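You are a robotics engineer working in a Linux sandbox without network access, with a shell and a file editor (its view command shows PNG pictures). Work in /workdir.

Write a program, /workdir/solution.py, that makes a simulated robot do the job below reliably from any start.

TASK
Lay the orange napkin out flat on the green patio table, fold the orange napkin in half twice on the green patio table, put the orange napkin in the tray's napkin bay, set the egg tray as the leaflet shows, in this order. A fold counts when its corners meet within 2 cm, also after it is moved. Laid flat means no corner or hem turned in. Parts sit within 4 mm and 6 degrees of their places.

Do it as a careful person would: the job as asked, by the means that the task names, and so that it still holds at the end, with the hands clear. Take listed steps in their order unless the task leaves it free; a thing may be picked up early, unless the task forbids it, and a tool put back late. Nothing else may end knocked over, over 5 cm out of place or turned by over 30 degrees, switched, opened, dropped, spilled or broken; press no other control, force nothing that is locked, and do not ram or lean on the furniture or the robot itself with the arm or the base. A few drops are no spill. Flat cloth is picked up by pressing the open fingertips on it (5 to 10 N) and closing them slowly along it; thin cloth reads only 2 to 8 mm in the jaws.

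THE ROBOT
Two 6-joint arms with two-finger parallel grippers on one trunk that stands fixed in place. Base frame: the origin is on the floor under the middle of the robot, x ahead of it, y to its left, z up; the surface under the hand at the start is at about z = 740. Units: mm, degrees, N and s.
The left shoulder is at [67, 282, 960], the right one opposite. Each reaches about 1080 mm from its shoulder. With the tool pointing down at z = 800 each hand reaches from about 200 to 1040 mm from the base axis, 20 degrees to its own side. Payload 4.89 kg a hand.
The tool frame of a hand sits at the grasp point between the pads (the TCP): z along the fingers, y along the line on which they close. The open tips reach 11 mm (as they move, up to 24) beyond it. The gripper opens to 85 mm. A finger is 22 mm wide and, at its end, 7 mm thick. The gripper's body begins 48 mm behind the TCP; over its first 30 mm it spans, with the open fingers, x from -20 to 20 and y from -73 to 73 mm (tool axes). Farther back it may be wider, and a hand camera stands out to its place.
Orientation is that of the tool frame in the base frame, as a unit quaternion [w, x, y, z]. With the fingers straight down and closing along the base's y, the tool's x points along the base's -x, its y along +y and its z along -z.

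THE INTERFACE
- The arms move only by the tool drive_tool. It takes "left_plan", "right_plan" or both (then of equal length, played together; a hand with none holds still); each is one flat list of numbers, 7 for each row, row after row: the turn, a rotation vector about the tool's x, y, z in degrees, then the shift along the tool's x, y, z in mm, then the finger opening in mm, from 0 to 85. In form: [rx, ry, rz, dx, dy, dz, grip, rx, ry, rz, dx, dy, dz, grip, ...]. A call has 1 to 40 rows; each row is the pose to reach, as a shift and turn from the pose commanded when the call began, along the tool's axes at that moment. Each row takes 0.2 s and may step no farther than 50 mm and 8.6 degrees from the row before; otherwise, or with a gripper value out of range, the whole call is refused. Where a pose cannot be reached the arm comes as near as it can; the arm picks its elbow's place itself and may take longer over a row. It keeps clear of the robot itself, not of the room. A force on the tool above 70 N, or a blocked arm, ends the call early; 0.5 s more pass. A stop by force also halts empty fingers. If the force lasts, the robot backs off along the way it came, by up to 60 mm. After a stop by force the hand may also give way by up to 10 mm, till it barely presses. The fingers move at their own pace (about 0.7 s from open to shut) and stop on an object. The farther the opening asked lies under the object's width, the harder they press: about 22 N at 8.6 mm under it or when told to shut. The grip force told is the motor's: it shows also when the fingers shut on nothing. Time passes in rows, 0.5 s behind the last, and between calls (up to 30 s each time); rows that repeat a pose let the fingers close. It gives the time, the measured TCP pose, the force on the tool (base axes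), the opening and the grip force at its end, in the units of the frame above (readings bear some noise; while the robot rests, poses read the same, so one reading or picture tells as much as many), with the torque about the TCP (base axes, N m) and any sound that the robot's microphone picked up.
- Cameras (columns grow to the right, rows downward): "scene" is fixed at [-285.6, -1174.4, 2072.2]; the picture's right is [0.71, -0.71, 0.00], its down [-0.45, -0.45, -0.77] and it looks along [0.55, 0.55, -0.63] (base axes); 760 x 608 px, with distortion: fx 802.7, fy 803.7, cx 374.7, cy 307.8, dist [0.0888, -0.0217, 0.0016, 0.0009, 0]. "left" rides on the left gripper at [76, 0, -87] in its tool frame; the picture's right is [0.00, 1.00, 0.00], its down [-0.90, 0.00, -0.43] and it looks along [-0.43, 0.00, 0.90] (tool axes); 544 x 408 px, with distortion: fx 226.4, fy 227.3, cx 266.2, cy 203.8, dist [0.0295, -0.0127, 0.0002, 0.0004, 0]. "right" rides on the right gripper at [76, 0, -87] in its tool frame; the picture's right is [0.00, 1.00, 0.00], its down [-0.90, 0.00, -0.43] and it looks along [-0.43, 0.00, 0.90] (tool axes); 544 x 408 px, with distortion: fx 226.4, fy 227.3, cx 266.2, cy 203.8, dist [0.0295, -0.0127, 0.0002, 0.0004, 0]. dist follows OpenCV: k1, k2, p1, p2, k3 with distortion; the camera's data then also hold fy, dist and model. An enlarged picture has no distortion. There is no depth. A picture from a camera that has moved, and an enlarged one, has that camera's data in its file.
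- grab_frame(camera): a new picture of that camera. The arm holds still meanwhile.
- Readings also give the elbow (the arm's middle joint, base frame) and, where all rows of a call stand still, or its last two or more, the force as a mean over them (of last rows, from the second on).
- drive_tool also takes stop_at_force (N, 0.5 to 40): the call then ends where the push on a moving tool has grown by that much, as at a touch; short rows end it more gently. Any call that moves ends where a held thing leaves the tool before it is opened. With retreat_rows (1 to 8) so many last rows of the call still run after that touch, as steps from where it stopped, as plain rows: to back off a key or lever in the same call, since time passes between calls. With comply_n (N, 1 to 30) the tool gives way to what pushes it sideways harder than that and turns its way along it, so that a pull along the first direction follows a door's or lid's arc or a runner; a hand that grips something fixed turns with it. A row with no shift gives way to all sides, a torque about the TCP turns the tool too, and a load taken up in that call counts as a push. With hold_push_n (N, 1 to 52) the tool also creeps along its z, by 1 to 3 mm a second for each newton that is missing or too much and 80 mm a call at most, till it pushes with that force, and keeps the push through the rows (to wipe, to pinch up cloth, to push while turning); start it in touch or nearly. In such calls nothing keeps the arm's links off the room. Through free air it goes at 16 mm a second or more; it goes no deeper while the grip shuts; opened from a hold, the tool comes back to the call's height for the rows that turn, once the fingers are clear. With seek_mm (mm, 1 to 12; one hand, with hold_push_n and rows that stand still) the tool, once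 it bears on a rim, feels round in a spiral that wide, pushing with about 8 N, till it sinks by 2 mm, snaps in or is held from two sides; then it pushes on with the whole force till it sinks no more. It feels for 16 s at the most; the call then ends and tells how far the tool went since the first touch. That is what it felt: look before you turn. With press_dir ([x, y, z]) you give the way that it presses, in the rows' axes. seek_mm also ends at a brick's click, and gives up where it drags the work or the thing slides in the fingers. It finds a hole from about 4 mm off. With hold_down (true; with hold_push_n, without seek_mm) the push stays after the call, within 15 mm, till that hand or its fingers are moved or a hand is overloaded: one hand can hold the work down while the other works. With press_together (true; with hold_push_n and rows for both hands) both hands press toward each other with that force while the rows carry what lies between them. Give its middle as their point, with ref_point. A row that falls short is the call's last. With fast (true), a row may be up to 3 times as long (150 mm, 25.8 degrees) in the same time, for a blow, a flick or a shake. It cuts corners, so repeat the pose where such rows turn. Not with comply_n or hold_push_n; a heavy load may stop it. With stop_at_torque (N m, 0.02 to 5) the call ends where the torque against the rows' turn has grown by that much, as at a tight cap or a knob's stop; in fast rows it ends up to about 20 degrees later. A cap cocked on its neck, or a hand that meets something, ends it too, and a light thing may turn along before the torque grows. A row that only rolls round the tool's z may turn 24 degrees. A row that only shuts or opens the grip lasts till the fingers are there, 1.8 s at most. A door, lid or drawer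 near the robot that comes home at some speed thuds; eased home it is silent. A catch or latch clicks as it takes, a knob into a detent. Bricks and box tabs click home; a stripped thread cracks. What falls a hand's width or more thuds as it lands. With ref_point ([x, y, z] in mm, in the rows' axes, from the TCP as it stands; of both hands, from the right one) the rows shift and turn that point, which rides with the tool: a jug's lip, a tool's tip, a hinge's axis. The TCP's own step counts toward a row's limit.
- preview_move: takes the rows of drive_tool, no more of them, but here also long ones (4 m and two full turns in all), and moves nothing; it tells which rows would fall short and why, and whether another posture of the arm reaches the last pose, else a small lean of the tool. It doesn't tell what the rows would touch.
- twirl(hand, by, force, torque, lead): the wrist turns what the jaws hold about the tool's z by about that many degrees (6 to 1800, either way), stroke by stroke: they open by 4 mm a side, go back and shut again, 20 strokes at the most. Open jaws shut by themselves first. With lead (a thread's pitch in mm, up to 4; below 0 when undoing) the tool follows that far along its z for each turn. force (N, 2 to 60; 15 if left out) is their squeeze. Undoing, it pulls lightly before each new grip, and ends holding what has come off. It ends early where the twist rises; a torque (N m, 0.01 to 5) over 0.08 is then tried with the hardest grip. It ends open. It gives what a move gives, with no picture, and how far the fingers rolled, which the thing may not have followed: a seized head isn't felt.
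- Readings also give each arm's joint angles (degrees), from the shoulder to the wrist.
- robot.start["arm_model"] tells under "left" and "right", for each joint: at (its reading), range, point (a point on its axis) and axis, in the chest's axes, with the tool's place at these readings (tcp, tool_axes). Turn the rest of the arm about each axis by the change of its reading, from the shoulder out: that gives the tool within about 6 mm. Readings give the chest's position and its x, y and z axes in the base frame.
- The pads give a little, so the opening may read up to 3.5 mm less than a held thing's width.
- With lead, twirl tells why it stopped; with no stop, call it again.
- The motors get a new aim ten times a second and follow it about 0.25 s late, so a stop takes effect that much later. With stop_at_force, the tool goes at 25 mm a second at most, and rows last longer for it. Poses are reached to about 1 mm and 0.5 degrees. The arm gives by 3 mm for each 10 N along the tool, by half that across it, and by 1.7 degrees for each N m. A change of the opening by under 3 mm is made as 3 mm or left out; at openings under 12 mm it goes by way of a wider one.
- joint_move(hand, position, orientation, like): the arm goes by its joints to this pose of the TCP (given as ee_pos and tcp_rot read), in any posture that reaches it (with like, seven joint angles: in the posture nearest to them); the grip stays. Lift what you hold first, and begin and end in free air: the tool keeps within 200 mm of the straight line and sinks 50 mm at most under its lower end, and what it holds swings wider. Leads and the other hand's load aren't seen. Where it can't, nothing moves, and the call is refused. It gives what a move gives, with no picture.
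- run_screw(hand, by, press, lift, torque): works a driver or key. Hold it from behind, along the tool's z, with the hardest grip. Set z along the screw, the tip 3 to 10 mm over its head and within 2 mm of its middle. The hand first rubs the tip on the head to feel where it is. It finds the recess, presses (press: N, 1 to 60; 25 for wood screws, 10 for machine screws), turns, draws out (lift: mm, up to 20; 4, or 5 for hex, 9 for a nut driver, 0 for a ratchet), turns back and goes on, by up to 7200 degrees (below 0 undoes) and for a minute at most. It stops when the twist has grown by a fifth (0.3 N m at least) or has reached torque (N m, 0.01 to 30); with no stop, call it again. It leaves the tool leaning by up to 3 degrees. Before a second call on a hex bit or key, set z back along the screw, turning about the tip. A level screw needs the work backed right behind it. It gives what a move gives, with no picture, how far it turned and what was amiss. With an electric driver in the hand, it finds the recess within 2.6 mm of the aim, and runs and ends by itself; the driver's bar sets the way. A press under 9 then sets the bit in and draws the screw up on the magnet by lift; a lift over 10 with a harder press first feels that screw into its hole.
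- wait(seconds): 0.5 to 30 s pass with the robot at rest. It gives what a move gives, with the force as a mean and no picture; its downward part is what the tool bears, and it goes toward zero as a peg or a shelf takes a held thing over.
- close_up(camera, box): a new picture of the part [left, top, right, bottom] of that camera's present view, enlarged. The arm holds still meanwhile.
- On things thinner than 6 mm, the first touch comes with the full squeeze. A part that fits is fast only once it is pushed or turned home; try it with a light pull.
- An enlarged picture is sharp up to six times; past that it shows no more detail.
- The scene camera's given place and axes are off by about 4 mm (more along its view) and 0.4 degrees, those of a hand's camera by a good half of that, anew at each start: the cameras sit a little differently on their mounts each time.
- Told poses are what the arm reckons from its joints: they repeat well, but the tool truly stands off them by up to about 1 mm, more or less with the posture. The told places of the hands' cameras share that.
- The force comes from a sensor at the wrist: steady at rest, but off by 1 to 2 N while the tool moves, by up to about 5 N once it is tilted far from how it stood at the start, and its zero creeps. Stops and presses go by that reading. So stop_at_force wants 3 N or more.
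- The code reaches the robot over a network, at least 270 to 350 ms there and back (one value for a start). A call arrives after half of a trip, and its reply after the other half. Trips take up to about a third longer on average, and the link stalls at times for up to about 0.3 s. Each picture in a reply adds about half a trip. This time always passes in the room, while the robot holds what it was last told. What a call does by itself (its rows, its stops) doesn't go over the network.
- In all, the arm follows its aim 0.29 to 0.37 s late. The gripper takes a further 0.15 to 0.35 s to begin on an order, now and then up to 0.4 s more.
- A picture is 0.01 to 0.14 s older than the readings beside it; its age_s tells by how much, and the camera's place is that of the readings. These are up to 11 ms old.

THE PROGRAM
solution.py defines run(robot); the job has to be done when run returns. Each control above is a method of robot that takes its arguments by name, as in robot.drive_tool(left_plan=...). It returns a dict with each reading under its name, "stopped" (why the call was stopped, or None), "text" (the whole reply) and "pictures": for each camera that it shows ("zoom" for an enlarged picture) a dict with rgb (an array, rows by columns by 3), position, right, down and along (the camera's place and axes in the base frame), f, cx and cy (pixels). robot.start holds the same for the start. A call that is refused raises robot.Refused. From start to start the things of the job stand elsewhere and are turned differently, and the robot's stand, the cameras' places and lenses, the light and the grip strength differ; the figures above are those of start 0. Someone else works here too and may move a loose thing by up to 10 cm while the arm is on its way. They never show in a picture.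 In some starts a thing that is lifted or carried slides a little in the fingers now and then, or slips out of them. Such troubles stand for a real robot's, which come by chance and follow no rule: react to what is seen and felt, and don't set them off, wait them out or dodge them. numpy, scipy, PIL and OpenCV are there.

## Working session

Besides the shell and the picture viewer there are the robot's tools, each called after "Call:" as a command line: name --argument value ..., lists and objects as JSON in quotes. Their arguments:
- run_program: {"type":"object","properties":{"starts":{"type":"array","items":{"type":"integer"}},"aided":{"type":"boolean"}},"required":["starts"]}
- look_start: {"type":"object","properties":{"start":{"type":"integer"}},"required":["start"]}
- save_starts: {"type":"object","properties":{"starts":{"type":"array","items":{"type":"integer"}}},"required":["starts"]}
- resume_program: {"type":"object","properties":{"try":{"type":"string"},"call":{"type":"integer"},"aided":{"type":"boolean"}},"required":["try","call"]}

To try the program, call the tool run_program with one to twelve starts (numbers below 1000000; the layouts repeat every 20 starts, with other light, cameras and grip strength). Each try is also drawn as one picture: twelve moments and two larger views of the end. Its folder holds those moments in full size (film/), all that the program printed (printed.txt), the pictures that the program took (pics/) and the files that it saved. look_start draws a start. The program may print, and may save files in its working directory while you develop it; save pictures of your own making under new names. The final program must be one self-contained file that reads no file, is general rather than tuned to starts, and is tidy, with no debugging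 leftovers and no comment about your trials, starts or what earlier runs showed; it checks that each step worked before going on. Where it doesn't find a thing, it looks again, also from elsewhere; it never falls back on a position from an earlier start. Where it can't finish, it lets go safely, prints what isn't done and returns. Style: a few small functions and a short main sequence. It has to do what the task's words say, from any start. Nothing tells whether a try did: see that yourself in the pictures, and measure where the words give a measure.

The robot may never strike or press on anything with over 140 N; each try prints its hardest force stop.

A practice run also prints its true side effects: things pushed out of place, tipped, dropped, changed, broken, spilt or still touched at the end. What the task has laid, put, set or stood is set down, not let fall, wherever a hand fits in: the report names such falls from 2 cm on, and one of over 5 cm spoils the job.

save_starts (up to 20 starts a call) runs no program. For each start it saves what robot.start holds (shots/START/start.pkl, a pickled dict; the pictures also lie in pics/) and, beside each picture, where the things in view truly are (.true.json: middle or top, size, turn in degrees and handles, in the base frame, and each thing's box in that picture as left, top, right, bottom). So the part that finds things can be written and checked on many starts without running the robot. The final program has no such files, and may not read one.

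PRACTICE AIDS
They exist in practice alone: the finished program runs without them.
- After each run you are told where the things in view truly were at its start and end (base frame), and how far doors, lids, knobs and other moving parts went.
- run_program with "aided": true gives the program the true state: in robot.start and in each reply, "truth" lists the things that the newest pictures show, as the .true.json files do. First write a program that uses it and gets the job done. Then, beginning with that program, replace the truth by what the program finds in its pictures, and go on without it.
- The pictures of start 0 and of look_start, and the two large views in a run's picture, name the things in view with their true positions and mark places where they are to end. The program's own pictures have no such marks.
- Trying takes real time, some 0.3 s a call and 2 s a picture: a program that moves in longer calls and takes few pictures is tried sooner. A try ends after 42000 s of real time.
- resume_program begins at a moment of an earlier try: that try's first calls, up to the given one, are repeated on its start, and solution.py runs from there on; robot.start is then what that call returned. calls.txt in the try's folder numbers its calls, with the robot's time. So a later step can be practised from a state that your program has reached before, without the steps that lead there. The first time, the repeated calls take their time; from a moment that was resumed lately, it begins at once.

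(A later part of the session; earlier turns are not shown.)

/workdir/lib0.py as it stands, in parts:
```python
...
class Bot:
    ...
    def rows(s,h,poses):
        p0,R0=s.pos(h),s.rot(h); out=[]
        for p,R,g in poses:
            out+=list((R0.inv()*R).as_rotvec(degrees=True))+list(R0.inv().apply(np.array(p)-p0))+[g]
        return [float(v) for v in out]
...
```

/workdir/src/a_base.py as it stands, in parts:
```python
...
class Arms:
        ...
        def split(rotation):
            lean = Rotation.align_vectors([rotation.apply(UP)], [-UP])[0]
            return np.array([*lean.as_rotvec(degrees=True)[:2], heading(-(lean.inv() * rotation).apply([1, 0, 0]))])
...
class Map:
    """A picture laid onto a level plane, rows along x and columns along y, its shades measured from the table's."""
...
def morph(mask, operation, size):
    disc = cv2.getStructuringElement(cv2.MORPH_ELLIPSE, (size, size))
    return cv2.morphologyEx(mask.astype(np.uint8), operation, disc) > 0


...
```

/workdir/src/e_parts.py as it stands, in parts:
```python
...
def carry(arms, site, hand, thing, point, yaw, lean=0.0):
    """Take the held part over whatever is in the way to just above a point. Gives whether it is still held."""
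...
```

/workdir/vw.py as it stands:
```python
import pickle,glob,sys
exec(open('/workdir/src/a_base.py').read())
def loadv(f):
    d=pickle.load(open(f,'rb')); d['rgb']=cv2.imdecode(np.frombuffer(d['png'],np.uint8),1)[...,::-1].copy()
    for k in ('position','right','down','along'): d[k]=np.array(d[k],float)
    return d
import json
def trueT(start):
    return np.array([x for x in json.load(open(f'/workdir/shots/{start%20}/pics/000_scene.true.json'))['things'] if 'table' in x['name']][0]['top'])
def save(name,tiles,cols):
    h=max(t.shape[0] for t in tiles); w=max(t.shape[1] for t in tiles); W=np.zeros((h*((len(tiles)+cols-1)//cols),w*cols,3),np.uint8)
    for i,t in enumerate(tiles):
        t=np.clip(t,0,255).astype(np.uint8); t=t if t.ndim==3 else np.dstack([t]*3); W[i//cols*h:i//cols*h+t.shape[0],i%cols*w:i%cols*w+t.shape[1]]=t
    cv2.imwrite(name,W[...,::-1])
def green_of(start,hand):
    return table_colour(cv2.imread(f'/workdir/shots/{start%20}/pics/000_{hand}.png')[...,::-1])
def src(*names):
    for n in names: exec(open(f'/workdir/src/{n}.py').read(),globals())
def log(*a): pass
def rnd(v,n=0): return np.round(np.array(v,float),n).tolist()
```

```bash
cd /workdir
cp -r src src_1530; cat src/a_base.py
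```

```text
"""Lay the napkin flat, fold it twice, put it in the tray's bay and set the egg tray."""
import itertools
import math

import cv2
import numpy as np
from scipy.ndimage import maximum_filter1d
from scipy.optimize import least_squares
from scipy.spatial.transform import Rotation

LEFT, RIGHT = "left", "right"
HANDS = (LEFT, RIGHT)
SIDE = {LEFT: 1, RIGHT: -1}
OTHER = {LEFT: RIGHT, RIGHT: LEFT}
TABLE_Z = 740.0
OPEN = 85.0
CRAMPED = 640.0  # with more reach than this to spare, an arm is folded up as far as it goes
UP = np.array([0.0, 0.0, 1.0])
EDGE_SAMPLES = 90


class Unfinished(Exception):
    """A step of the job could not be done."""


# ---------------------------------------------------------------- geometry

def unit(v):
    return np.asarray(v, float) / max(np.linalg.norm(v), 1e-9)


def heading(v):
    return math.degrees(math.atan2(v[1], v[0]))


def direction(degrees):
    return np.array([math.cos(math.radians(degrees)), math.sin(math.radians(degrees))])


def across(v):
    return np.array([-v[1], v[0]])


def at(xy, z):
    return np.insert(np.asarray(xy, float)[..., :2], 2, z, axis=-1)


def dist(a, b):
    return float(np.linalg.norm(np.asarray(a, float)[:2] - np.asarray(b, float)[:2]))


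def tool(yaw=0.0, lean=0.0, toward=0.0):
    """Fingers down, then leaning their tips toward a heading. At yaw 0 they close along y, with the camera behind."""
    tilt = Rotation.from_rotvec(at(lean * direction(toward - 90), 0), degrees=True)
    return tilt * Rotation.from_euler("z", yaw, degrees=True) * Rotation.from_quat([0, 1, 0, 0])


def leaning(yaw, lean):
    """The same, with the lean as a level vector in degrees."""
    return tool(yaw, float(np.linalg.norm(lean)), heading(lean))


def wrapped(degrees):
    return (degrees + 180) % 360 - 180


def closing_yaw(line, near):
    """The yaw nearest to `near` at which the fingers close along `line`."""
    return (heading(line) - near) % 180 - 90 + near


def tip_length(opening):
    """How far the fingertips stand beyond the TCP."""
    return math.sqrt(57.15 ** 2 - (opening / 2 - 5.5) ** 2) - 32.5


def by_tip(tip, rotation, grip=None, opening=0.0):
    """The pose that brings the fingertips to a point."""
    return tip - tip_length(opening) * rotation.apply(UP), rotation, grip


def arm_base(hand):
    return np.array([60.0, 420.0 * SIDE[hand], 960.0])


def spare_reach(hand, position, rotation=None):
    """By how many mm the arm could stretch beyond this pose."""
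    fingers = -UP if rotation is None else rotation.apply(UP)
    wrist = np.asarray(position, float) - 242 * fingers - arm_base(hand)
    radius = max(np.linalg.norm(wrist[:2]), 140.0)
    out = at(direction(heading(wrist) + SIDE[hand] * math.degrees(math.asin(130 / radius))), 0)
    forward = unit(np.cross(np.cross(out, UP), fingers))
    return 812 - math.hypot((wrist - 100 * forward) @ out, (wrist - 100 * forward)[2])


# ---------------------------------------------------------------- motion

class Arms:
    """Moves the hands through poses in the base frame and keeps the newest readings."""

    def __init__(self, robot):
        self.robot = robot
        self.reading = robot.start
        self.grip = {h: 0.0 if self.reading[h + "_grasp_force"] > 3 else min(OPEN, self.width(h)) for h in HANDS}
        self.mount = {h: mount_of(robot.start, h) for h in HANDS}
        self.mount_error = {h: np.zeros(3) for h in HANDS}
        self.green = {h: table_colour(robot.start["pictures"][h]["rgb"]) for h in HANDS}

    def position(self, hand):
        return np.array(self.reading[hand + "_ee_pos"], float)

    def rotation(self, hand):
        return Rotation.from_quat(np.roll(self.reading[hand + "_tcp_rot"], -1))

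    def width(self, hand):
        return self.reading[hand + "_width"]

    def holds(self, hand):
        return self.grip[hand] < self.width(hand) - 1.0 and self.reading[hand + "_grasp_force"] > 1.0

    def load(self, hand):
        """The force on a hand and its torque about the TCP in N mm."""
        return np.array([self.reading[hand + "_contact_force"], 1000 * np.array(self.reading[hand + "_moment"])])

    def move(self, *stops, step=45.0, rest=0, **options):
        """Go through stops {hand: (position, rotation, grip)}, None keeping a value. Tells why it stopped early."""
        hands = [h for h in HANDS if any(h in stop for stop in stops)]
        now = {h: (self.position(h), self.rotation(h), self.grip[h]) for h in hands}
        rows = {h: [] for h in hands}
        for stop in stops:
            aim = {h: [old if new is None else new for new, old in zip(stop.get(h, now[h]), now[h])] for h in hands}
            turn = {h: self.blend(now[h][1], aim[h][1]) for h in hands}
            count = math.ceil(max(max(np.linalg.norm(aim[h][0] - now[h][0]) / step, turn[h][1] / 7.5, 1) for h in hands))
            for h, k in itertools.product(hands, range(1, count + 1)):
                a = k / count
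                rows[h].append((now[h][0] + a * (aim[h][0] - now[h][0]), turn[h][0](a), now[h][2] + a * (aim[h][2] - now[h][2])))
            now = aim
        return self.play({h: r + r[-1:] * rest for h, r in rows.items()}, **options)

    @staticmethod
    def blend(start, end):
        """A blend of two orientations whose yaw never passes the wrist's end stop, and its length in degrees."""
        def split(rotation):
            lean = Rotation.align_vectors([rotation.apply(UP)], [-UP])[0]
            return np.array([*lean.as_rotvec(degrees=True)[:2], heading(-(lean.inv() * rotation).apply([1, 0, 0]))])
        a, b = split(start), split(end)

        def blend(t):
            x, y, yaw = a + t * (b - a)
            return Rotation.from_rotvec([x, y, 0], degrees=True) * tool(yaw)
        steps = [(blend(t / 8).inv() * blend((t + 1) / 8)).magnitude() for t in range(8)]
        return blend, math.degrees(8 * max(steps))

    def play(self, rows, **options):
        """Drive the rows {hand: [(position, rotation, grip), ...]} as they are."""
        for first in range(0, len(next(iter(rows.values()))), 40):
            plans = {}
            for hand, poses in rows.items():
                origin, back = self.position(hand), self.rotation(hand).inv()
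                if first and np.linalg.norm(poses[first - 1][0] - origin) > 4:
                    return "fell short"
                plans[hand + "_plan"] = [float(v) for p, r, g in poses[first:first + 40]
                                         for v in (*(back * r).as_rotvec(degrees=True), *back.apply(p - origin), np.clip(g, 0, OPEN))]
            self.reading = self.robot.drive_tool(**plans, **options)
            for hand in rows:
                self.grip[hand] = plans[hand + "_plan"][-1]
            if self.reading["stopped"]:
                return self.reading["stopped"]
        return None

    def go(self, hand, position=None, rotation=None, grip=None, **options):
        return self.move({hand: (position, rotation, grip)}, **options)

    def bring(self, hand, pose):
        """Move one hand to a pose while the other makes way."""
        return self.move({hand: pose, OTHER[hand]: park_pose(OTHER[hand])})

    def picture(self, hand, points=None):
        """A picture from a hand's camera, enlarged round the points if any are given."""
        rotation = self.rotation(hand)
        if points is None:
            view = self.robot.grab_frame(camera=hand)["pictures"][hand]
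        else:
            size = np.array(self.mount[hand]["rgb"].shape[1::-1])
            pixels = project(self.mount[hand], rotation.inv().apply(points - self.position(hand)))
            low, high = np.clip(pixels.min(0), 0, size - 20), np.clip(pixels.max(0), 20, size)
            view = self.robot.close_up(camera=hand, box=[int(v) for v in (*low, *np.maximum(high, low + 20))])["pictures"]["zoom"]
        return {**view, "position": view["position"] - rotation.apply(self.mount_error[hand]), "green": self.green[hand]}


# ---------------------------------------------------------------- pictures

def mount_of(reading, hand):
    """A hand camera's data in the frame of its tool."""
    view = reading["pictures"][hand]
    back = Rotation.from_quat(np.roll(reading[hand + "_tcp_rot"], -1)).inv()
    axes = {key: back.apply(np.array(view[key])) for key in ("right", "down", "along")}
    return {**view, **axes, "position": back.apply(view["position"] - np.array(reading[hand + "_ee_pos"]))}


def project(view, points):
    """The pixels at which points of the base frame show."""
    offset = np.asarray(points, float) - view["position"]
    depth = np.maximum(offset @ view["along"], 1.0)
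    x, y = np.clip(offset @ view["right"] / depth, -1.7, 1.7), np.clip(offset @ view["down"] / depth, -1.7, 1.7)
    if view.get("dist") is not None:
        k1, k2, p1, p2, k3 = view["dist"]
        r = x * x + y * y
        gain = 1 + r * (k1 + r * (k2 + r * k3))
        x, y = x * gain + 2 * p1 * x * y + p2 * (r + 2 * x * x), y * gain + p1 * (r + 2 * y * y) + 2 * p2 * x * y
    return np.stack([view["f"] * x + view["cx"], view.get("fy", view["f"]) * y + view["cy"]], -1)


def onto(view, points, z):
    """Where the lines of sight to points cross a level plane."""
    rays = points - view["position"]
    return view["position"][:2] + rays[..., :2] * (z - view["position"][2]) / rays[..., 2:]


def shades(rgb):
    """Red over green, blue over green and green itself, as logarithms."""
    red, green, blue = np.moveaxis(np.log(cv2.GaussianBlur(rgb.astype(np.float32), (0, 0), 0.7) + 4), -1, 0)
    return np.dstack([red - green, blue - green, green])


def table_colour(rgb):
    """The shades of the green table in a picture, which take in the camera's colour cast."""
    pixels = shades(rgb).reshape(-1, 3)
    return np.median(pixels[(pixels[:, 0] < -0.07) & (pixels[:, 1] < 0.05) & (pixels[:, 2] > 3.8)], axis=0)


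class Map:
    """A picture laid onto a level plane, rows along x and columns along y, its shades measured from the table's."""

    def __init__(self, view, low, high, z=TABLE_Z, cell=1.0):
        self.low, self.cell = np.array(low[:2], float), cell
        self.xy = np.stack(np.meshgrid(*(np.arange(low[i], high[i], cell) for i in (0, 1)), indexing="ij"), -1)
        pixels = project(view, np.dstack([self.xy, np.full(self.xy.shape[:2], z)])).astype(np.float32)
        self.seen = ((pixels > 1) & (pixels < np.array(view["rgb"].shape[1::-1]) - 2)).all(-1)
        self.red, self.blue, self.light = np.moveaxis(cv2.remap(shades(view["rgb"]), pixels, None, cv2.INTER_LINEAR) - view["green"], -1, 0)
        self.table = self.seen & (np.hypot(self.red, self.blue) < 0.12)
        if self.table.mean() > 0.1:
            self.light -= np.median(self.light[self.table])

    def outline(self, mask):
        contours = cv2.findContours(mask.astype(np.uint8), cv2.RETR_EXTERNAL, cv2.CHAIN_APPROX_NONE)[0]
        return self.low + self.cell * max(contours, key=cv2.contourArea)[:, 0, ::-1]

    def filled(self, outline):
        cells = np.round(16 * (outline - self.low)[:, ::-1] / self.cell).astype(np.int32)
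        return cv2.fillPoly(np.zeros(self.seen.shape, np.uint8), [cells], 1, shift=4) > 0

    def blobs(self, mask, least):
        """The outlines of the mask's pieces that cover at least so many square millimetres."""
        contours = cv2.findContours((mask & self.seen).astype(np.uint8), cv2.RETR_EXTERNAL, cv2.CHAIN_APPROX_NONE)[0]
        return [self.low + self.cell * c[::-1, 0, ::-1] for c in contours if cv2.contourArea(c) * self.cell ** 2 > least]

    def pieces(self, mask, neck):
        """The outlines of the mask's pieces. What is too long for one thing is cut apart at ever wider necks."""
        size = int(neck / self.cell) | 1
        for outline in self.blobs(mask, 170):
            cores = self.blobs(morph(self.filled(outline), cv2.MORPH_ERODE, size), 4) if box_of(outline)[2] > 70 and neck < 36 else []
            parts = [morph(self.filled(core), cv2.MORPH_DILATE, size) for core in cores]
            yield from [piece for part in parts for piece in self.pieces(part, neck + 8)] or [outline]


def area(outline):
    return cv2.contourArea(outline.astype(np.float32))


def box_of(outline):
    """The middle of the smallest rectangle round an outline, its short and long side, and the long side's heading."""
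    middle, (first, second), turn = cv2.minAreaRect(outline.astype(np.float32))
    return np.array(middle), min(first, second), max(first, second), turn + (90 if second > first else 0)


def morph(mask, operation, size):
    disc = cv2.getStructuringElement(cv2.MORPH_ELLIPSE, (size, size))
    return cv2.morphologyEx(mask.astype(np.uint8), operation, disc) > 0


def look_pose(arms, hand, target, height, yaw=0.0):
    """A pose in reach from which the camera has the target in the part of its view that the fingers leave free."""
    mount = arms.mount[hand]
    free = unit(mount["along"] - 0.3 * mount["down"])
    upright = tool(yaw, math.degrees(math.atan2(free[0], free[2])), yaw)
    for pull in range(0, 400, 20):
        eye = at(target[:2] + pull * unit(arm_base(hand)[:2] - target[:2]), target[2] + height)
        rotation = Rotation.align_vectors([unit(target - eye)], [upright.apply(free)])[0] * upright
        position = eye - rotation.apply(mount["position"])
        if spare_reach(hand, position, rotation) > 20:
            break
    return position, rotation, OPEN


def park_pose(hand):
    return np.array([430.0, 480.0 * SIDE[hand], 1060.0]), tool(), OPEN


def box_points(low, high, z=TABLE_Z):
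    return np.array([[x, y, z] for x in (low[0], high[0]) for y in (low[1], high[1])])


def hull_of(view, points):
    """The corners of a convex body's outline in a picture, with the outward normals and lengths of its sides."""
    pixels = project(view, points)
    corners = pixels[cv2.convexHull(pixels.astype(np.float32), returnPoints=False)[:, 0]]
    sides = np.roll(corners, -1, 0) - corners
    lengths = np.linalg.norm(sides, axis=1)
    return corners, sides[:, ::-1] * [1, -1] / np.maximum(lengths, 1e-9)[:, None], lengths


def edges_near(view, image, points, span):
    """The sharpest changes of colour within a span of pixels of a convex body's outline, all round it."""
    corners, normals, lengths = hull_of(view, points)
    run = np.r_[0, lengths.cumsum()]
    places = np.linspace(0, run[-1], EDGE_SAMPLES, endpoint=False)
    spots = np.stack([np.interp(places, run, np.r_[c, c[0]]) for c in corners.T], -1)
    offsets = np.arange(-span - 1, span + 1.01, 0.25)[:, None]
    lines = spots[:, None] + offsets * normals[np.searchsorted(run, places, "right") - 1, None]
    colours = cv2.remap(image, lines.astype(np.float32), None, cv2.INTER_CUBIC, borderMode=cv2.BORDER_REPLICATE)
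    steps = np.linalg.norm(colours[:, 8:] - colours[:, :-8], axis=2)
    best = (steps * np.linspace(1, 2, steps.shape[1])).argmax(1)
    return lines[np.arange(len(lines)), best + 4][(steps.max(1) > 5) & (best > 0) & (best < steps.shape[1] - 1)]


def fit(view, body, start, spans):
    """The values for which body(values) has its outline on the picture's edges, and the share of the outline that has."""
    image = cv2.GaussianBlur(view["rgb"].astype(np.float32), (0, 0), 1.2)
    values = start = np.array(start, float)
    scale = view["f"] / np.linalg.norm(body(values).mean(0) - view["position"])
    for span in spans:
        edges = edges_near(view, image, body(values), span * scale)

        def misses(trial):
            corners, normals, _ = hull_of(view, body(trial))
            return np.r_[((edges[:, None] - corners) * normals).sum(-1).max(1) / scale, 0.05 * (trial - start)]
        result = least_squares(misses, values, bounds=(start - 28, start + 28), loss="cauchy", f_scale=0.2 * span, max_nfev=12)
        values = result.x
    return values, np.sum(np.abs(result.fun[:len(edges)]) < 0.4 * spans[-1]) / EDGE_SAMPLES
```

```bash
cd /workdir && sed -n 1,142p src/b_site.py; cat kin.py fake.py
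```

```text
# ---------------------------------------------------------------- the table and the tray

TRAY_HALF, BAY_HALF = np.array([173.0, 112.0]), 103.0
TRAY_RIM_Z, INSERT_Z, TRAY_FLOOR_Z = 766.0, 758.0, 746.0
LOOK_Z = 890.0
COLOURS = {  # the height at which a colour mostly shows, the least width of a part of it, and its test
    "blue": (782, 26, lambda m: m.blue - m.red > 0.25),
    "pale": (776, 24, lambda m: (m.red > 0.08) & (m.red < 0.33) & (m.blue > 0.0) & (m.light > -0.03)),
    "dark": (786, 14, lambda m: (m.red > 0.09) & (m.red < 0.3) & (m.blue > 0.06) & (m.light < -0.08)),
    "ochre": (768, 26, lambda m: (m.red - m.blue > 0.4) & (m.red < 0.6) & (m.blue < -0.12)
              | (m.red > 0.12) & (m.red < 0.4) & (m.blue < -0.02) & (m.light > 0.12) | (m.red > 0.3) & (m.light < -0.9)),
}


class Tray:
    """The tray's middle and axes: the first points from the holes to the bay, the second to the left."""

    def __init__(self, point, turn, offset):
        self.axes = np.array([direction(turn), direction(turn + 90)])
        self.middle = point - np.asarray(offset) @ self.axes
        self.bay = self.spot((61, 0))

    def spot(self, offset):
        return self.middle + np.asarray(offset) @ self.axes

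    def covers(self, xy, margin=0):
        return (np.abs((xy - self.middle) @ self.axes.T) < TRAY_HALF + margin).all(-1)


class Thing:
    """Something small that stands about, as far as an overview tells."""

    def __init__(self, colour, xy):
        self.colour, self.xy, self.floor, self.top = colour, xy, TABLE_Z, TABLE_Z + 57
        self.kind, self.placed, self.likeness = None, False, {}


class Site:
    """What is known of the table: its front edge, the tray, the lane and the spot for the napkin, and the things beside it."""

    def __init__(self, arms):
        self.things = []
        self.tray, self.front = find_tray(arms)
        self.lane = self.tray.middle[1] - 328
        self.spread = np.array([0.88 * self.front + 246, self.lane])

    def survey(self, arms, hand, shift=(0, 0)):
        """Look over one hand's part of the table and note anew what stands there."""
        low, high = np.array([[-20, -640], [520, 230]] if hand == RIGHT else [[-20, -330], [520, 600]]) + [self.front, self.lane]
        target = np.array([self.front + 225, self.lane + (-260 if hand == RIGHT else 160)]) + shift
        arms.bring(hand, look_pose(arms, hand, at(target, TABLE_Z), 560))
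        self.note(arms.picture(hand, box_points((low[0], target[1] - 340), (high[0], target[1] + 340))), low, high)

    def note(self, view, low, high):
        self.things = [thing for thing in self.things if thing.placed]
        self.ground = Map(view, low, high, cell=2.0)
        free = morph(self.ground.table, cv2.MORPH_CLOSE, 5)
        for thing, outline in things_in(view, low, high, self.tray):
            if all(dist(thing.xy, other.xy) > 30 for other in self.things if other.placed):
                self.things.append(thing)
                free |= morph(self.ground.filled(outline), cv2.MORPH_DILATE, 13) & ~self.tray.covers(self.ground.xy)
        self.distance = 2 * cv2.distanceTransform(np.pad(morph(free, cv2.MORPH_CLOSE, 5), 1).astype(np.uint8), cv2.DIST_L2, 5)[1:-1, 1:-1]

    def room(self, xy, but=None):
        """How far a point of the table is from whatever else is there."""
        row, column = np.clip((xy - self.ground.low) / 2, 0, np.array(self.distance.shape) - 1).astype(int)
        return min([self.distance[row, column]] + [dist(xy, thing.xy) - 24 for thing in self.things if thing is not but])

    def highest(self, xy, but):
        """The top of the highest thing near a point."""
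        return max([TRAY_RIM_Z] + [thing.top for thing in self.things if thing is not but and dist(xy, thing.xy) < 95])

    def free_spot(self, thing, near, room, allowed):
        """The allowed spot with so much room that lies nearest to a point; failing that, a tighter one."""
        spots = [xy for xy in self.ground.xy[::7, ::7].reshape(-1, 2) if allowed(xy)]
        if not spots:
            raise Unfinished("there is no room on the table")
        return min(spots, key=lambda xy: dist(xy, near) + 25 * max(0, room - self.room(xy, thing)))


def things_in(view, low, high, tray):
    """The small coloured things that a view shows on the table or in the tray, each with its outline on the table."""
    for colour, (z, least, test) in COLOURS.items():
        plan = Map(view, low, high, z, 1.5)
        over_table, bare = onto(view, at(plan.xy, z), TABLE_Z)[..., 0] > low[0] + 26, plan.table | (plan.red - plan.blue > 0.85) & (colour != "ochre")
        for outline in plan.pieces(morph(test(plan), cv2.MORPH_OPEN, 5), least):
            middle, short, long, _ = box_of(outline)
            if long > 85 or short < least or not low[0] + 32 < middle[0] < high[0] - 42:
                continue
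            inside = plan.filled(outline)
            ring = morph(inside, cv2.MORPH_DILATE, 15) & ~morph(inside, cv2.MORPH_DILATE, 7) & over_table
            if bare[ring].sum() > max(0.45 * ring.sum(), 100) or (tray.covers(middle, -10) and colour != "ochre"):
                thing, hollow = Thing(colour, middle), (plan.light[inside] < -0.7).mean()
                thing.likeness = {"egg": short - 37, "salt": 37 - short, "honey": hollow - 0.05, "lid": 0.05 - hollow}
                yield thing, onto(view, at(outline, z), TABLE_Z)


def tray_in(view):
    """The tray, found by its dark insert, or None."""
    plan = Map(view, (200, -150), (1100, 750), INSERT_Z, 1.5)
    insert = morph((plan.red > 0.28) & (plan.blue > -0.07) & (plan.light < 0.05), cv2.MORPH_OPEN, 3)
    for outline in plan.blobs(morph(insert, cv2.MORPH_CLOSE, 3), 11000):
        middle, short, long, turn = box_of(outline)
        if abs(short - 122) < 22 and abs(long - 206) < 22:
            return Tray(middle, turn % 180 - 90, (-103, 0))
    return None


def find_tray(arms):
    """The tray, from afar and then from near by, and the x of the table's front edge."""
    for target in ((530, 320), (700, 320), (480, 200), (620, 480)):
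        arms.bring(LEFT, look_pose(arms, LEFT, at(target, TABLE_Z), 580))
        tray = tray_in(arms.picture(LEFT))
        if tray:
            arms.go(LEFT, *look_pose(arms, LEFT, at(tray.spot((-130, 0)), TABLE_Z), 360))
            view = arms.picture(LEFT)
            tray = tray_in(view) or tray
            ground = Map(view, tray.middle - [400, 330], tray.middle - [150, 120])
            rows = morph(ground.table, cv2.MORPH_CLOSE, 9).mean(1) > 0.3
            return tray, ground.xy[np.flatnonzero(~rows).max(initial=0), 0, 0] + 4
    raise Unfinished("the tray is not to be seen")


def look_down(arms, hand, xy, yaw):
    """An enlarged picture from straight above a point, or from as nearly above it as the arm reaches."""
    rotation = tool(yaw)
    position = at(xy - rotation.apply(arms.mount[hand]["position"] - arms.mount_error[hand])[:2], LOOK_Z)
    while spare_reach(hand, position) < 12:
        position -= 10 * at(unit((position - arm_base(hand))[:2]), 0)
    arms.bring(hand, (position, rotation, None if arms.holds(hand) else OPEN))
    return arms.picture(hand, box_points(xy - 55, xy + 55, TABLE_Z + 35))


def calibrate(arms, hand, measure):
    """Measure one spot with the hand turned both ways: half the difference is the camera's offset on its mount."""
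    first, second = measure(90), measure(-90)
    if first is None or second is None or dist(first, second) > 16:
        return False
    arms.mount_error[hand] += tool(90).inv().apply(at((first - second) / 2, 0))
    return True
import pickle, sys
exec(open('/workdir/src/a_base.py').read())
AM=pickle.load(open('/workdir/shots/0/start.pkl','rb'))['arm_model']
J=[0,1,3,4,5,6]
def fk(hand,q):
    m=AM[hand]; R=np.eye(3); t=np.zeros(3); pts=[]; axs=[]
    for k,j in enumerate(J):
        p=np.array(m['point'][j])+[0,0,960]; a=unit(m['axis'][j])
        pts.append(R@p+t); axs.append(R@a)
        r=Rotation.from_rotvec(a*math.radians(q[k]-m['at'][j])).as_matrix()
        t=R@(p-r@p)+t; R=R@r
    return R@(np.array(m['tcp'])+[0,0,960])+t, R@np.array(m['tool_axes']).T, pts, axs
def ik(hand,pos,rot,q=None):
    q=np.array([AM[hand]['at'][j] for j in J]) if q is None else np.array(q)
    G=rot.as_matrix()
    for _ in range(60):
        p,R,pts,axs=fk(hand,q)
        e=np.r_[pos-p,300*Rotation.from_matrix(G@R.T).as_rotvec()]
        if np.linalg.norm(e)<0.3: break
        Jm=np.array([np.r_[np.cross(a,p-c),300*a] for a,c in zip(axs,pts)]).T
        d=np.degrees(np.linalg.solve(Jm.T@Jm+25*np.eye(6),Jm.T@e)); q=q+d*min(1,15/np.abs(d).max())
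        q=np.clip(q,[AM[hand]['range'][j][0] for j in J],[AM[hand]['range'][j][1] for j in J])
    return q,np.linalg.norm(e)
def capsules(hand,q):
    p,R,pts,axs=fk(hand,q); inw=unit(pts[4]-pts[3]); x,y,z=R.T
    f=unit(pts[5]-pts[4])
    return [(pts[1],pts[2]+131*inw,56),(pts[2],pts[2]+131*inw,62),(pts[2],pts[3],45),(pts[3]-20*inw,pts[4],42),(pts[4]-20*f,pts[5],42),(pts[5]-20*z,p-115*z,42),
            (p-70*z-42*y,p-70*z+42*y,24),(p-50*z,p+12*z,13),(p-100*z+76*x,p-100*z+30*x,30)]
def clearance(ql,qr):
    def samp(c): return np.array([[*(a+s*(b-a)),r] for a,b,r in c for s in np.linspace(0,1,12)])
    A,B=samp(capsules(LEFT,ql)),samp(capsules(RIGHT,qr))
    D=np.linalg.norm(A[:,None,:3]-B[None,:,:3],axis=2)-A[:,None,3]-B[None,:,3]
    i,j=np.unravel_index(D.argmin(),D.shape); return D.min(),i//12,j//12
TS=[(830,20),(730,-80),(680,120),(780,20),(830,70),(880,-80),(780,120),(830,120),(680,70),(780,-30),(730,70),(730,-30),(880,120),(680,-80)]
"""kinematic fake robot: IK error and arm clearance along what the program commands"""
exec(open('/workdir/kin.py').read())
def log(*a): pass
def rnd(v,n=0): return np.round(np.array(v,float),n).tolist()
def SNAP(a): pass
for n in ('b_site','c_cloth','d_fold','e_parts'): exec(open(f'/workdir/src/{n}.py').read())
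ST=pickle.load(open('/workdir/shots/0/start.pkl','rb'))
class Fake:
    def __init__(s):
        s.start=dict(ST); s.r=dict(ST); s.q={h:None for h in HANDS}; s.worst={}
        s.pose={h:(np.array(ST[h+'_ee_pos']),Rotation.from_quat(np.roll(ST[h+'_tcp_rot'],-1))) for h in HANDS}
        for h in HANDS: s.q[h]=ik(h,*s.pose[h])[0]
    def drive_tool(s,**k):
        f=sys._getframe(1)
        while f.f_code.co_name in ('play','move','go','bring'): f=f.f_back
        name=f.f_code.co_name+('/'+f.f_back.f_code.co_name if f.f_code.co_name in("pinch","slip_off","touch_down") else ''); base=dict(s.pose); plans={h:np.reshape(k[h+'_plan'],(-1,7)) for h in HANDS if h+'_plan' in k}
        for h,p in plans.items():
            d=np.diff(np.vstack([np.zeros(7),p]),axis=0); assert np.linalg.norm(d[:,3:6],axis=1).max()<50,name
            rs=[Rotation.identity()]+[Rotation.from_rotvec(r,degrees=True) for r in p[:,:3]]; assert max((a.inv()*b).magnitude() for a,b in zip(rs,rs[1:]))<math.radians(8.6),name
        for i in range(len(next(iter(plans.values())))):
            w=s.worst.setdefault(name,[0,999,0,None]); stop=False
            for h,p in plans.items():
                pos,rot=base[h][0]+base[h][1].apply(p[i,3:6]),base[h][1]*Rotation.from_rotvec(p[i,:3],degrees=True)
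                if 'stop_at_force' in k and pos[2]<764.5: pos[2]=764.5
                s.pose[h]=(pos,rot); q,e=ik(h,pos,rot,s.q[h]); sp=spare_reach(h,pos,rot); q=s.q[h] if e>20 else q; e=max(-sp+8,sp-650,e if 10<sp<640 else 0); w[2]=max(w[2],np.abs(q-s.q[h]).max()); s.q[h]=q
                if e>w[0]: w[0]=e; w[3]=(h[0],rnd(pos),rnd(q))
                s.r[h+'_ee_pos']=pos; s.r[h+'_tcp_rot']=np.roll(rot.as_quat(),1); s.r[h+"_width"]=max(p[i,6],2.0*("stroke" not in name)); s.r[h+"_grasp_force"]=5.0
            w[1]=min(w[1],clearance(s.q[LEFT],s.q[RIGHT])[0])
        s.r['stopped']=None; return dict(s.r)
class FSite:
    def __init__(s,T): s.front,s.lane=T[0]-355,T[1]+10; s.spread=np.array([.88*s.front+246,s.lane]); s.tray=Tray(np.array(T)+[-142,338],0,(0,0))
def poly(*p):
    p=np.array(p,float); return np.vstack([np.linspace(a,b,100,endpoint=False) for a,b in zip(p,np.roll(p,-1,0))])
def rect(x0,x1,y0,y1): return poly((x0,y0),(x1,y0),(x1,y1),(x0,y1))
def report(T,r,lim=25):
    print(T,*[f"\n    {k}: err {v[0]:.0f} {v[3] if v[0]>1.5 else ''} clear {v[1]:.0f} dq {v[2]:.0f}" for k,v in r.worst.items() if v[0]>1.5 or v[1]<lim or v[2]>22])
```

```bash
cd /workdir && cat > t18.py <<'EOF'
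exec(open('/workdir/vw.py').read()); src('b_site','c_cloth')
import re,ast
for run in sorted(glob.glob('runs/035_start*')):
    s=int(run.split('start')[1]); T=trueT(s%20); L=open(run+'/log.txt').read().split('\n')
    i=next(i for i,l in enumerate(L) if l.startswith('   neat 0')); k=next(x for x in L[i::-1] if 'close_up' in x); num=int(k[1:].split()[0])
    c=np.array(ast.literal_eval(re.search(r'(\[\[.*\]\])',k)[1]))
    la=[l for l in L if 'lay_across' in l and 'L[' in l]; xs=[float(re.search(r'L\[([^,]*),',l)[1]) for l in la[:1]]
    v=loadv(f'{run}/v{num:03d}.pkl'); m=Map(v,(T[0]-420,T[1]-260),(T[0]-300,T[1]+260)); rows=(morph(m.table,cv2.MORPH_CLOSE,5)).mean(1)>0.25
    print(s,T[:2],'site.front err',round(xs[0]-110-(T[0]-355)),'view err',m.xy[np.flatnonzero(~rows[:90]).max(initial=0),0,0]-(T[0]-355),'hem',np.sort(c[:,0])[:2]-(T[0]-355),'cam',rnd(v['position']-[T[0]-355,0,0]))
EOF
python t18.py; cat xlib3.py | head -30
```

```text
60 [830.  20.] site.front err -6 view err -10.0 hem [30. 30.] cam [156.0, 46.0, 1261.0]
61 [730. -80.] site.front err 2 view err -2.0 hem [39. 45.] cam [186.0, -64.0, 1259.0]
62 [680. 120.] site.front err -3 view err -4.0 hem [29. 50.] cam [211.0, 110.0, 1261.0]
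63 [780.  20.] site.front err 0 view err -5.0 hem [32. 34.] cam [181.0, 32.0, 1261.0]
65 [780.  20.] site.front err -2 view err -4.0 hem [31. 35.] cam [180.0, 28.0, 1259.0]
66 [880. -80.] site.front err -3 view err -8.0 hem [20. 33.] cam [99.0, -7.0, 1260.0]
68 [780. 120.] site.front err -5 view err -9.0 hem [31. 34.] cam [208.0, 109.0, 1260.0]
69 [830.  70.] site.front err -1 view err -4.0 hem [31. 32.] cam [177.0, 81.0, 1260.0]
70 [830. 120.] site.front err -5 view err -10.0 hem [24. 31.] cam [171.0, 127.0, 1260.0]
73 [730. -80.] site.front err -4 view err -6.0 hem [36. 39.] cam [180.0, -62.0, 1260.0]
76 [730.  70.] site.front err -2 view err -5.0 hem [28. 40.] cam [210.0, 61.0, 1260.0]
78 [680.  70.] site.front err -6 view err -8.0 hem [42. 52.] cam [206.0, 56.0, 1259.0]
class XSite:
    def __init__(s,T): s.front,s.lane=T[0]-355,T[1]+10; s.spread=np.array([.88*s.front+246,s.lane]); s.tray=Tray(np.array(T)+[-142,338],0,(0,0)); s.things=[]
def SNAP(arms): pass
def begin(robot,T,err=None):
    robot=Spy(robot); arms=Arms(robot); site=XSite(T)
    for h,e in (err or {}).items(): arms.mount_error[h]=tool(90).inv().apply(at(np.array(e)/2,0))
    return robot,arms,site
def corners(arms):
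    return np.array(truth(arms.robot.now,'orange napkin')[0]['own_corners'],float)
def spread(arms,tag=''):
    c=corners(arms); d=c[:,None]-c[None]
    print(tag,str(rnd(c)).replace(' ',''),'xy',round(np.linalg.norm(d[...,:2],axis=2).max()),'3d',round(np.linalg.norm(d,axis=2).max()),'top',truth(arms.robot.now,'orange napkin')[0]['top_z'])
def ridge(arms,hand,xy,yaw,opening=30,push=7):
    def pose(w,z): return by_tip(at(xy,TABLE_Z+z),tool(yaw),w,w)
    arms.move({hand:pose(opening,130)},{hand:pose(opening,36)}); arms.go(hand,*pose(opening,-6),step=4,stop_at_force=3.5)
    fl=arms.position(hand)[2]-pose(opening,0)[0][2]
    arms.play({hand:[pose(w,fl) for w in [opening]*3+[*np.linspace(opening,0,9)[1:],0]]},hold_push_n=push)
    arms.move({hand:(arms.position(hand)+.5*UP,None,None)},rest=2)
def side_shot(arms,hand,point,yaw,lean=45,d=170,half=45):
    lean=min(lean,60)
    rotation=tool(yaw,lean-25,yaw); m=arms.mount[hand]
    arms.bring(hand,(point-rotation.apply(m['position']+d*unit(m['along']-.25*m['down'])),rotation,OPEN))
    return arms.picture(hand,box_points(point[:2]-half,point[:2]+half,point[2]))
def hang_fold(arms,site,sheet):
    ax,ay=sheet.axes; near=RIGHT if sheet.middle[1]>105 else LEFT; far=OTHER[near]
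    pn=(sheet.corners[-1,-1]+sheet.corners[-1,1])/2; pf=(sheet.corners[1,-1]+sheet.corners[1,1])/2
    yaw=closing_yaw(ax,90); arms.go(far,*park_pose(far))
    pinch(arms,{near:(pn,-ax,yaw)},2)
    tn=pn+32*ax; tf=pf-17*ax
    def N(dy,z,lean=0): return by_tip(at(tn+dy*ay,TABLE_Z+z),leaning(yaw,45*ax-lean*ay))
```

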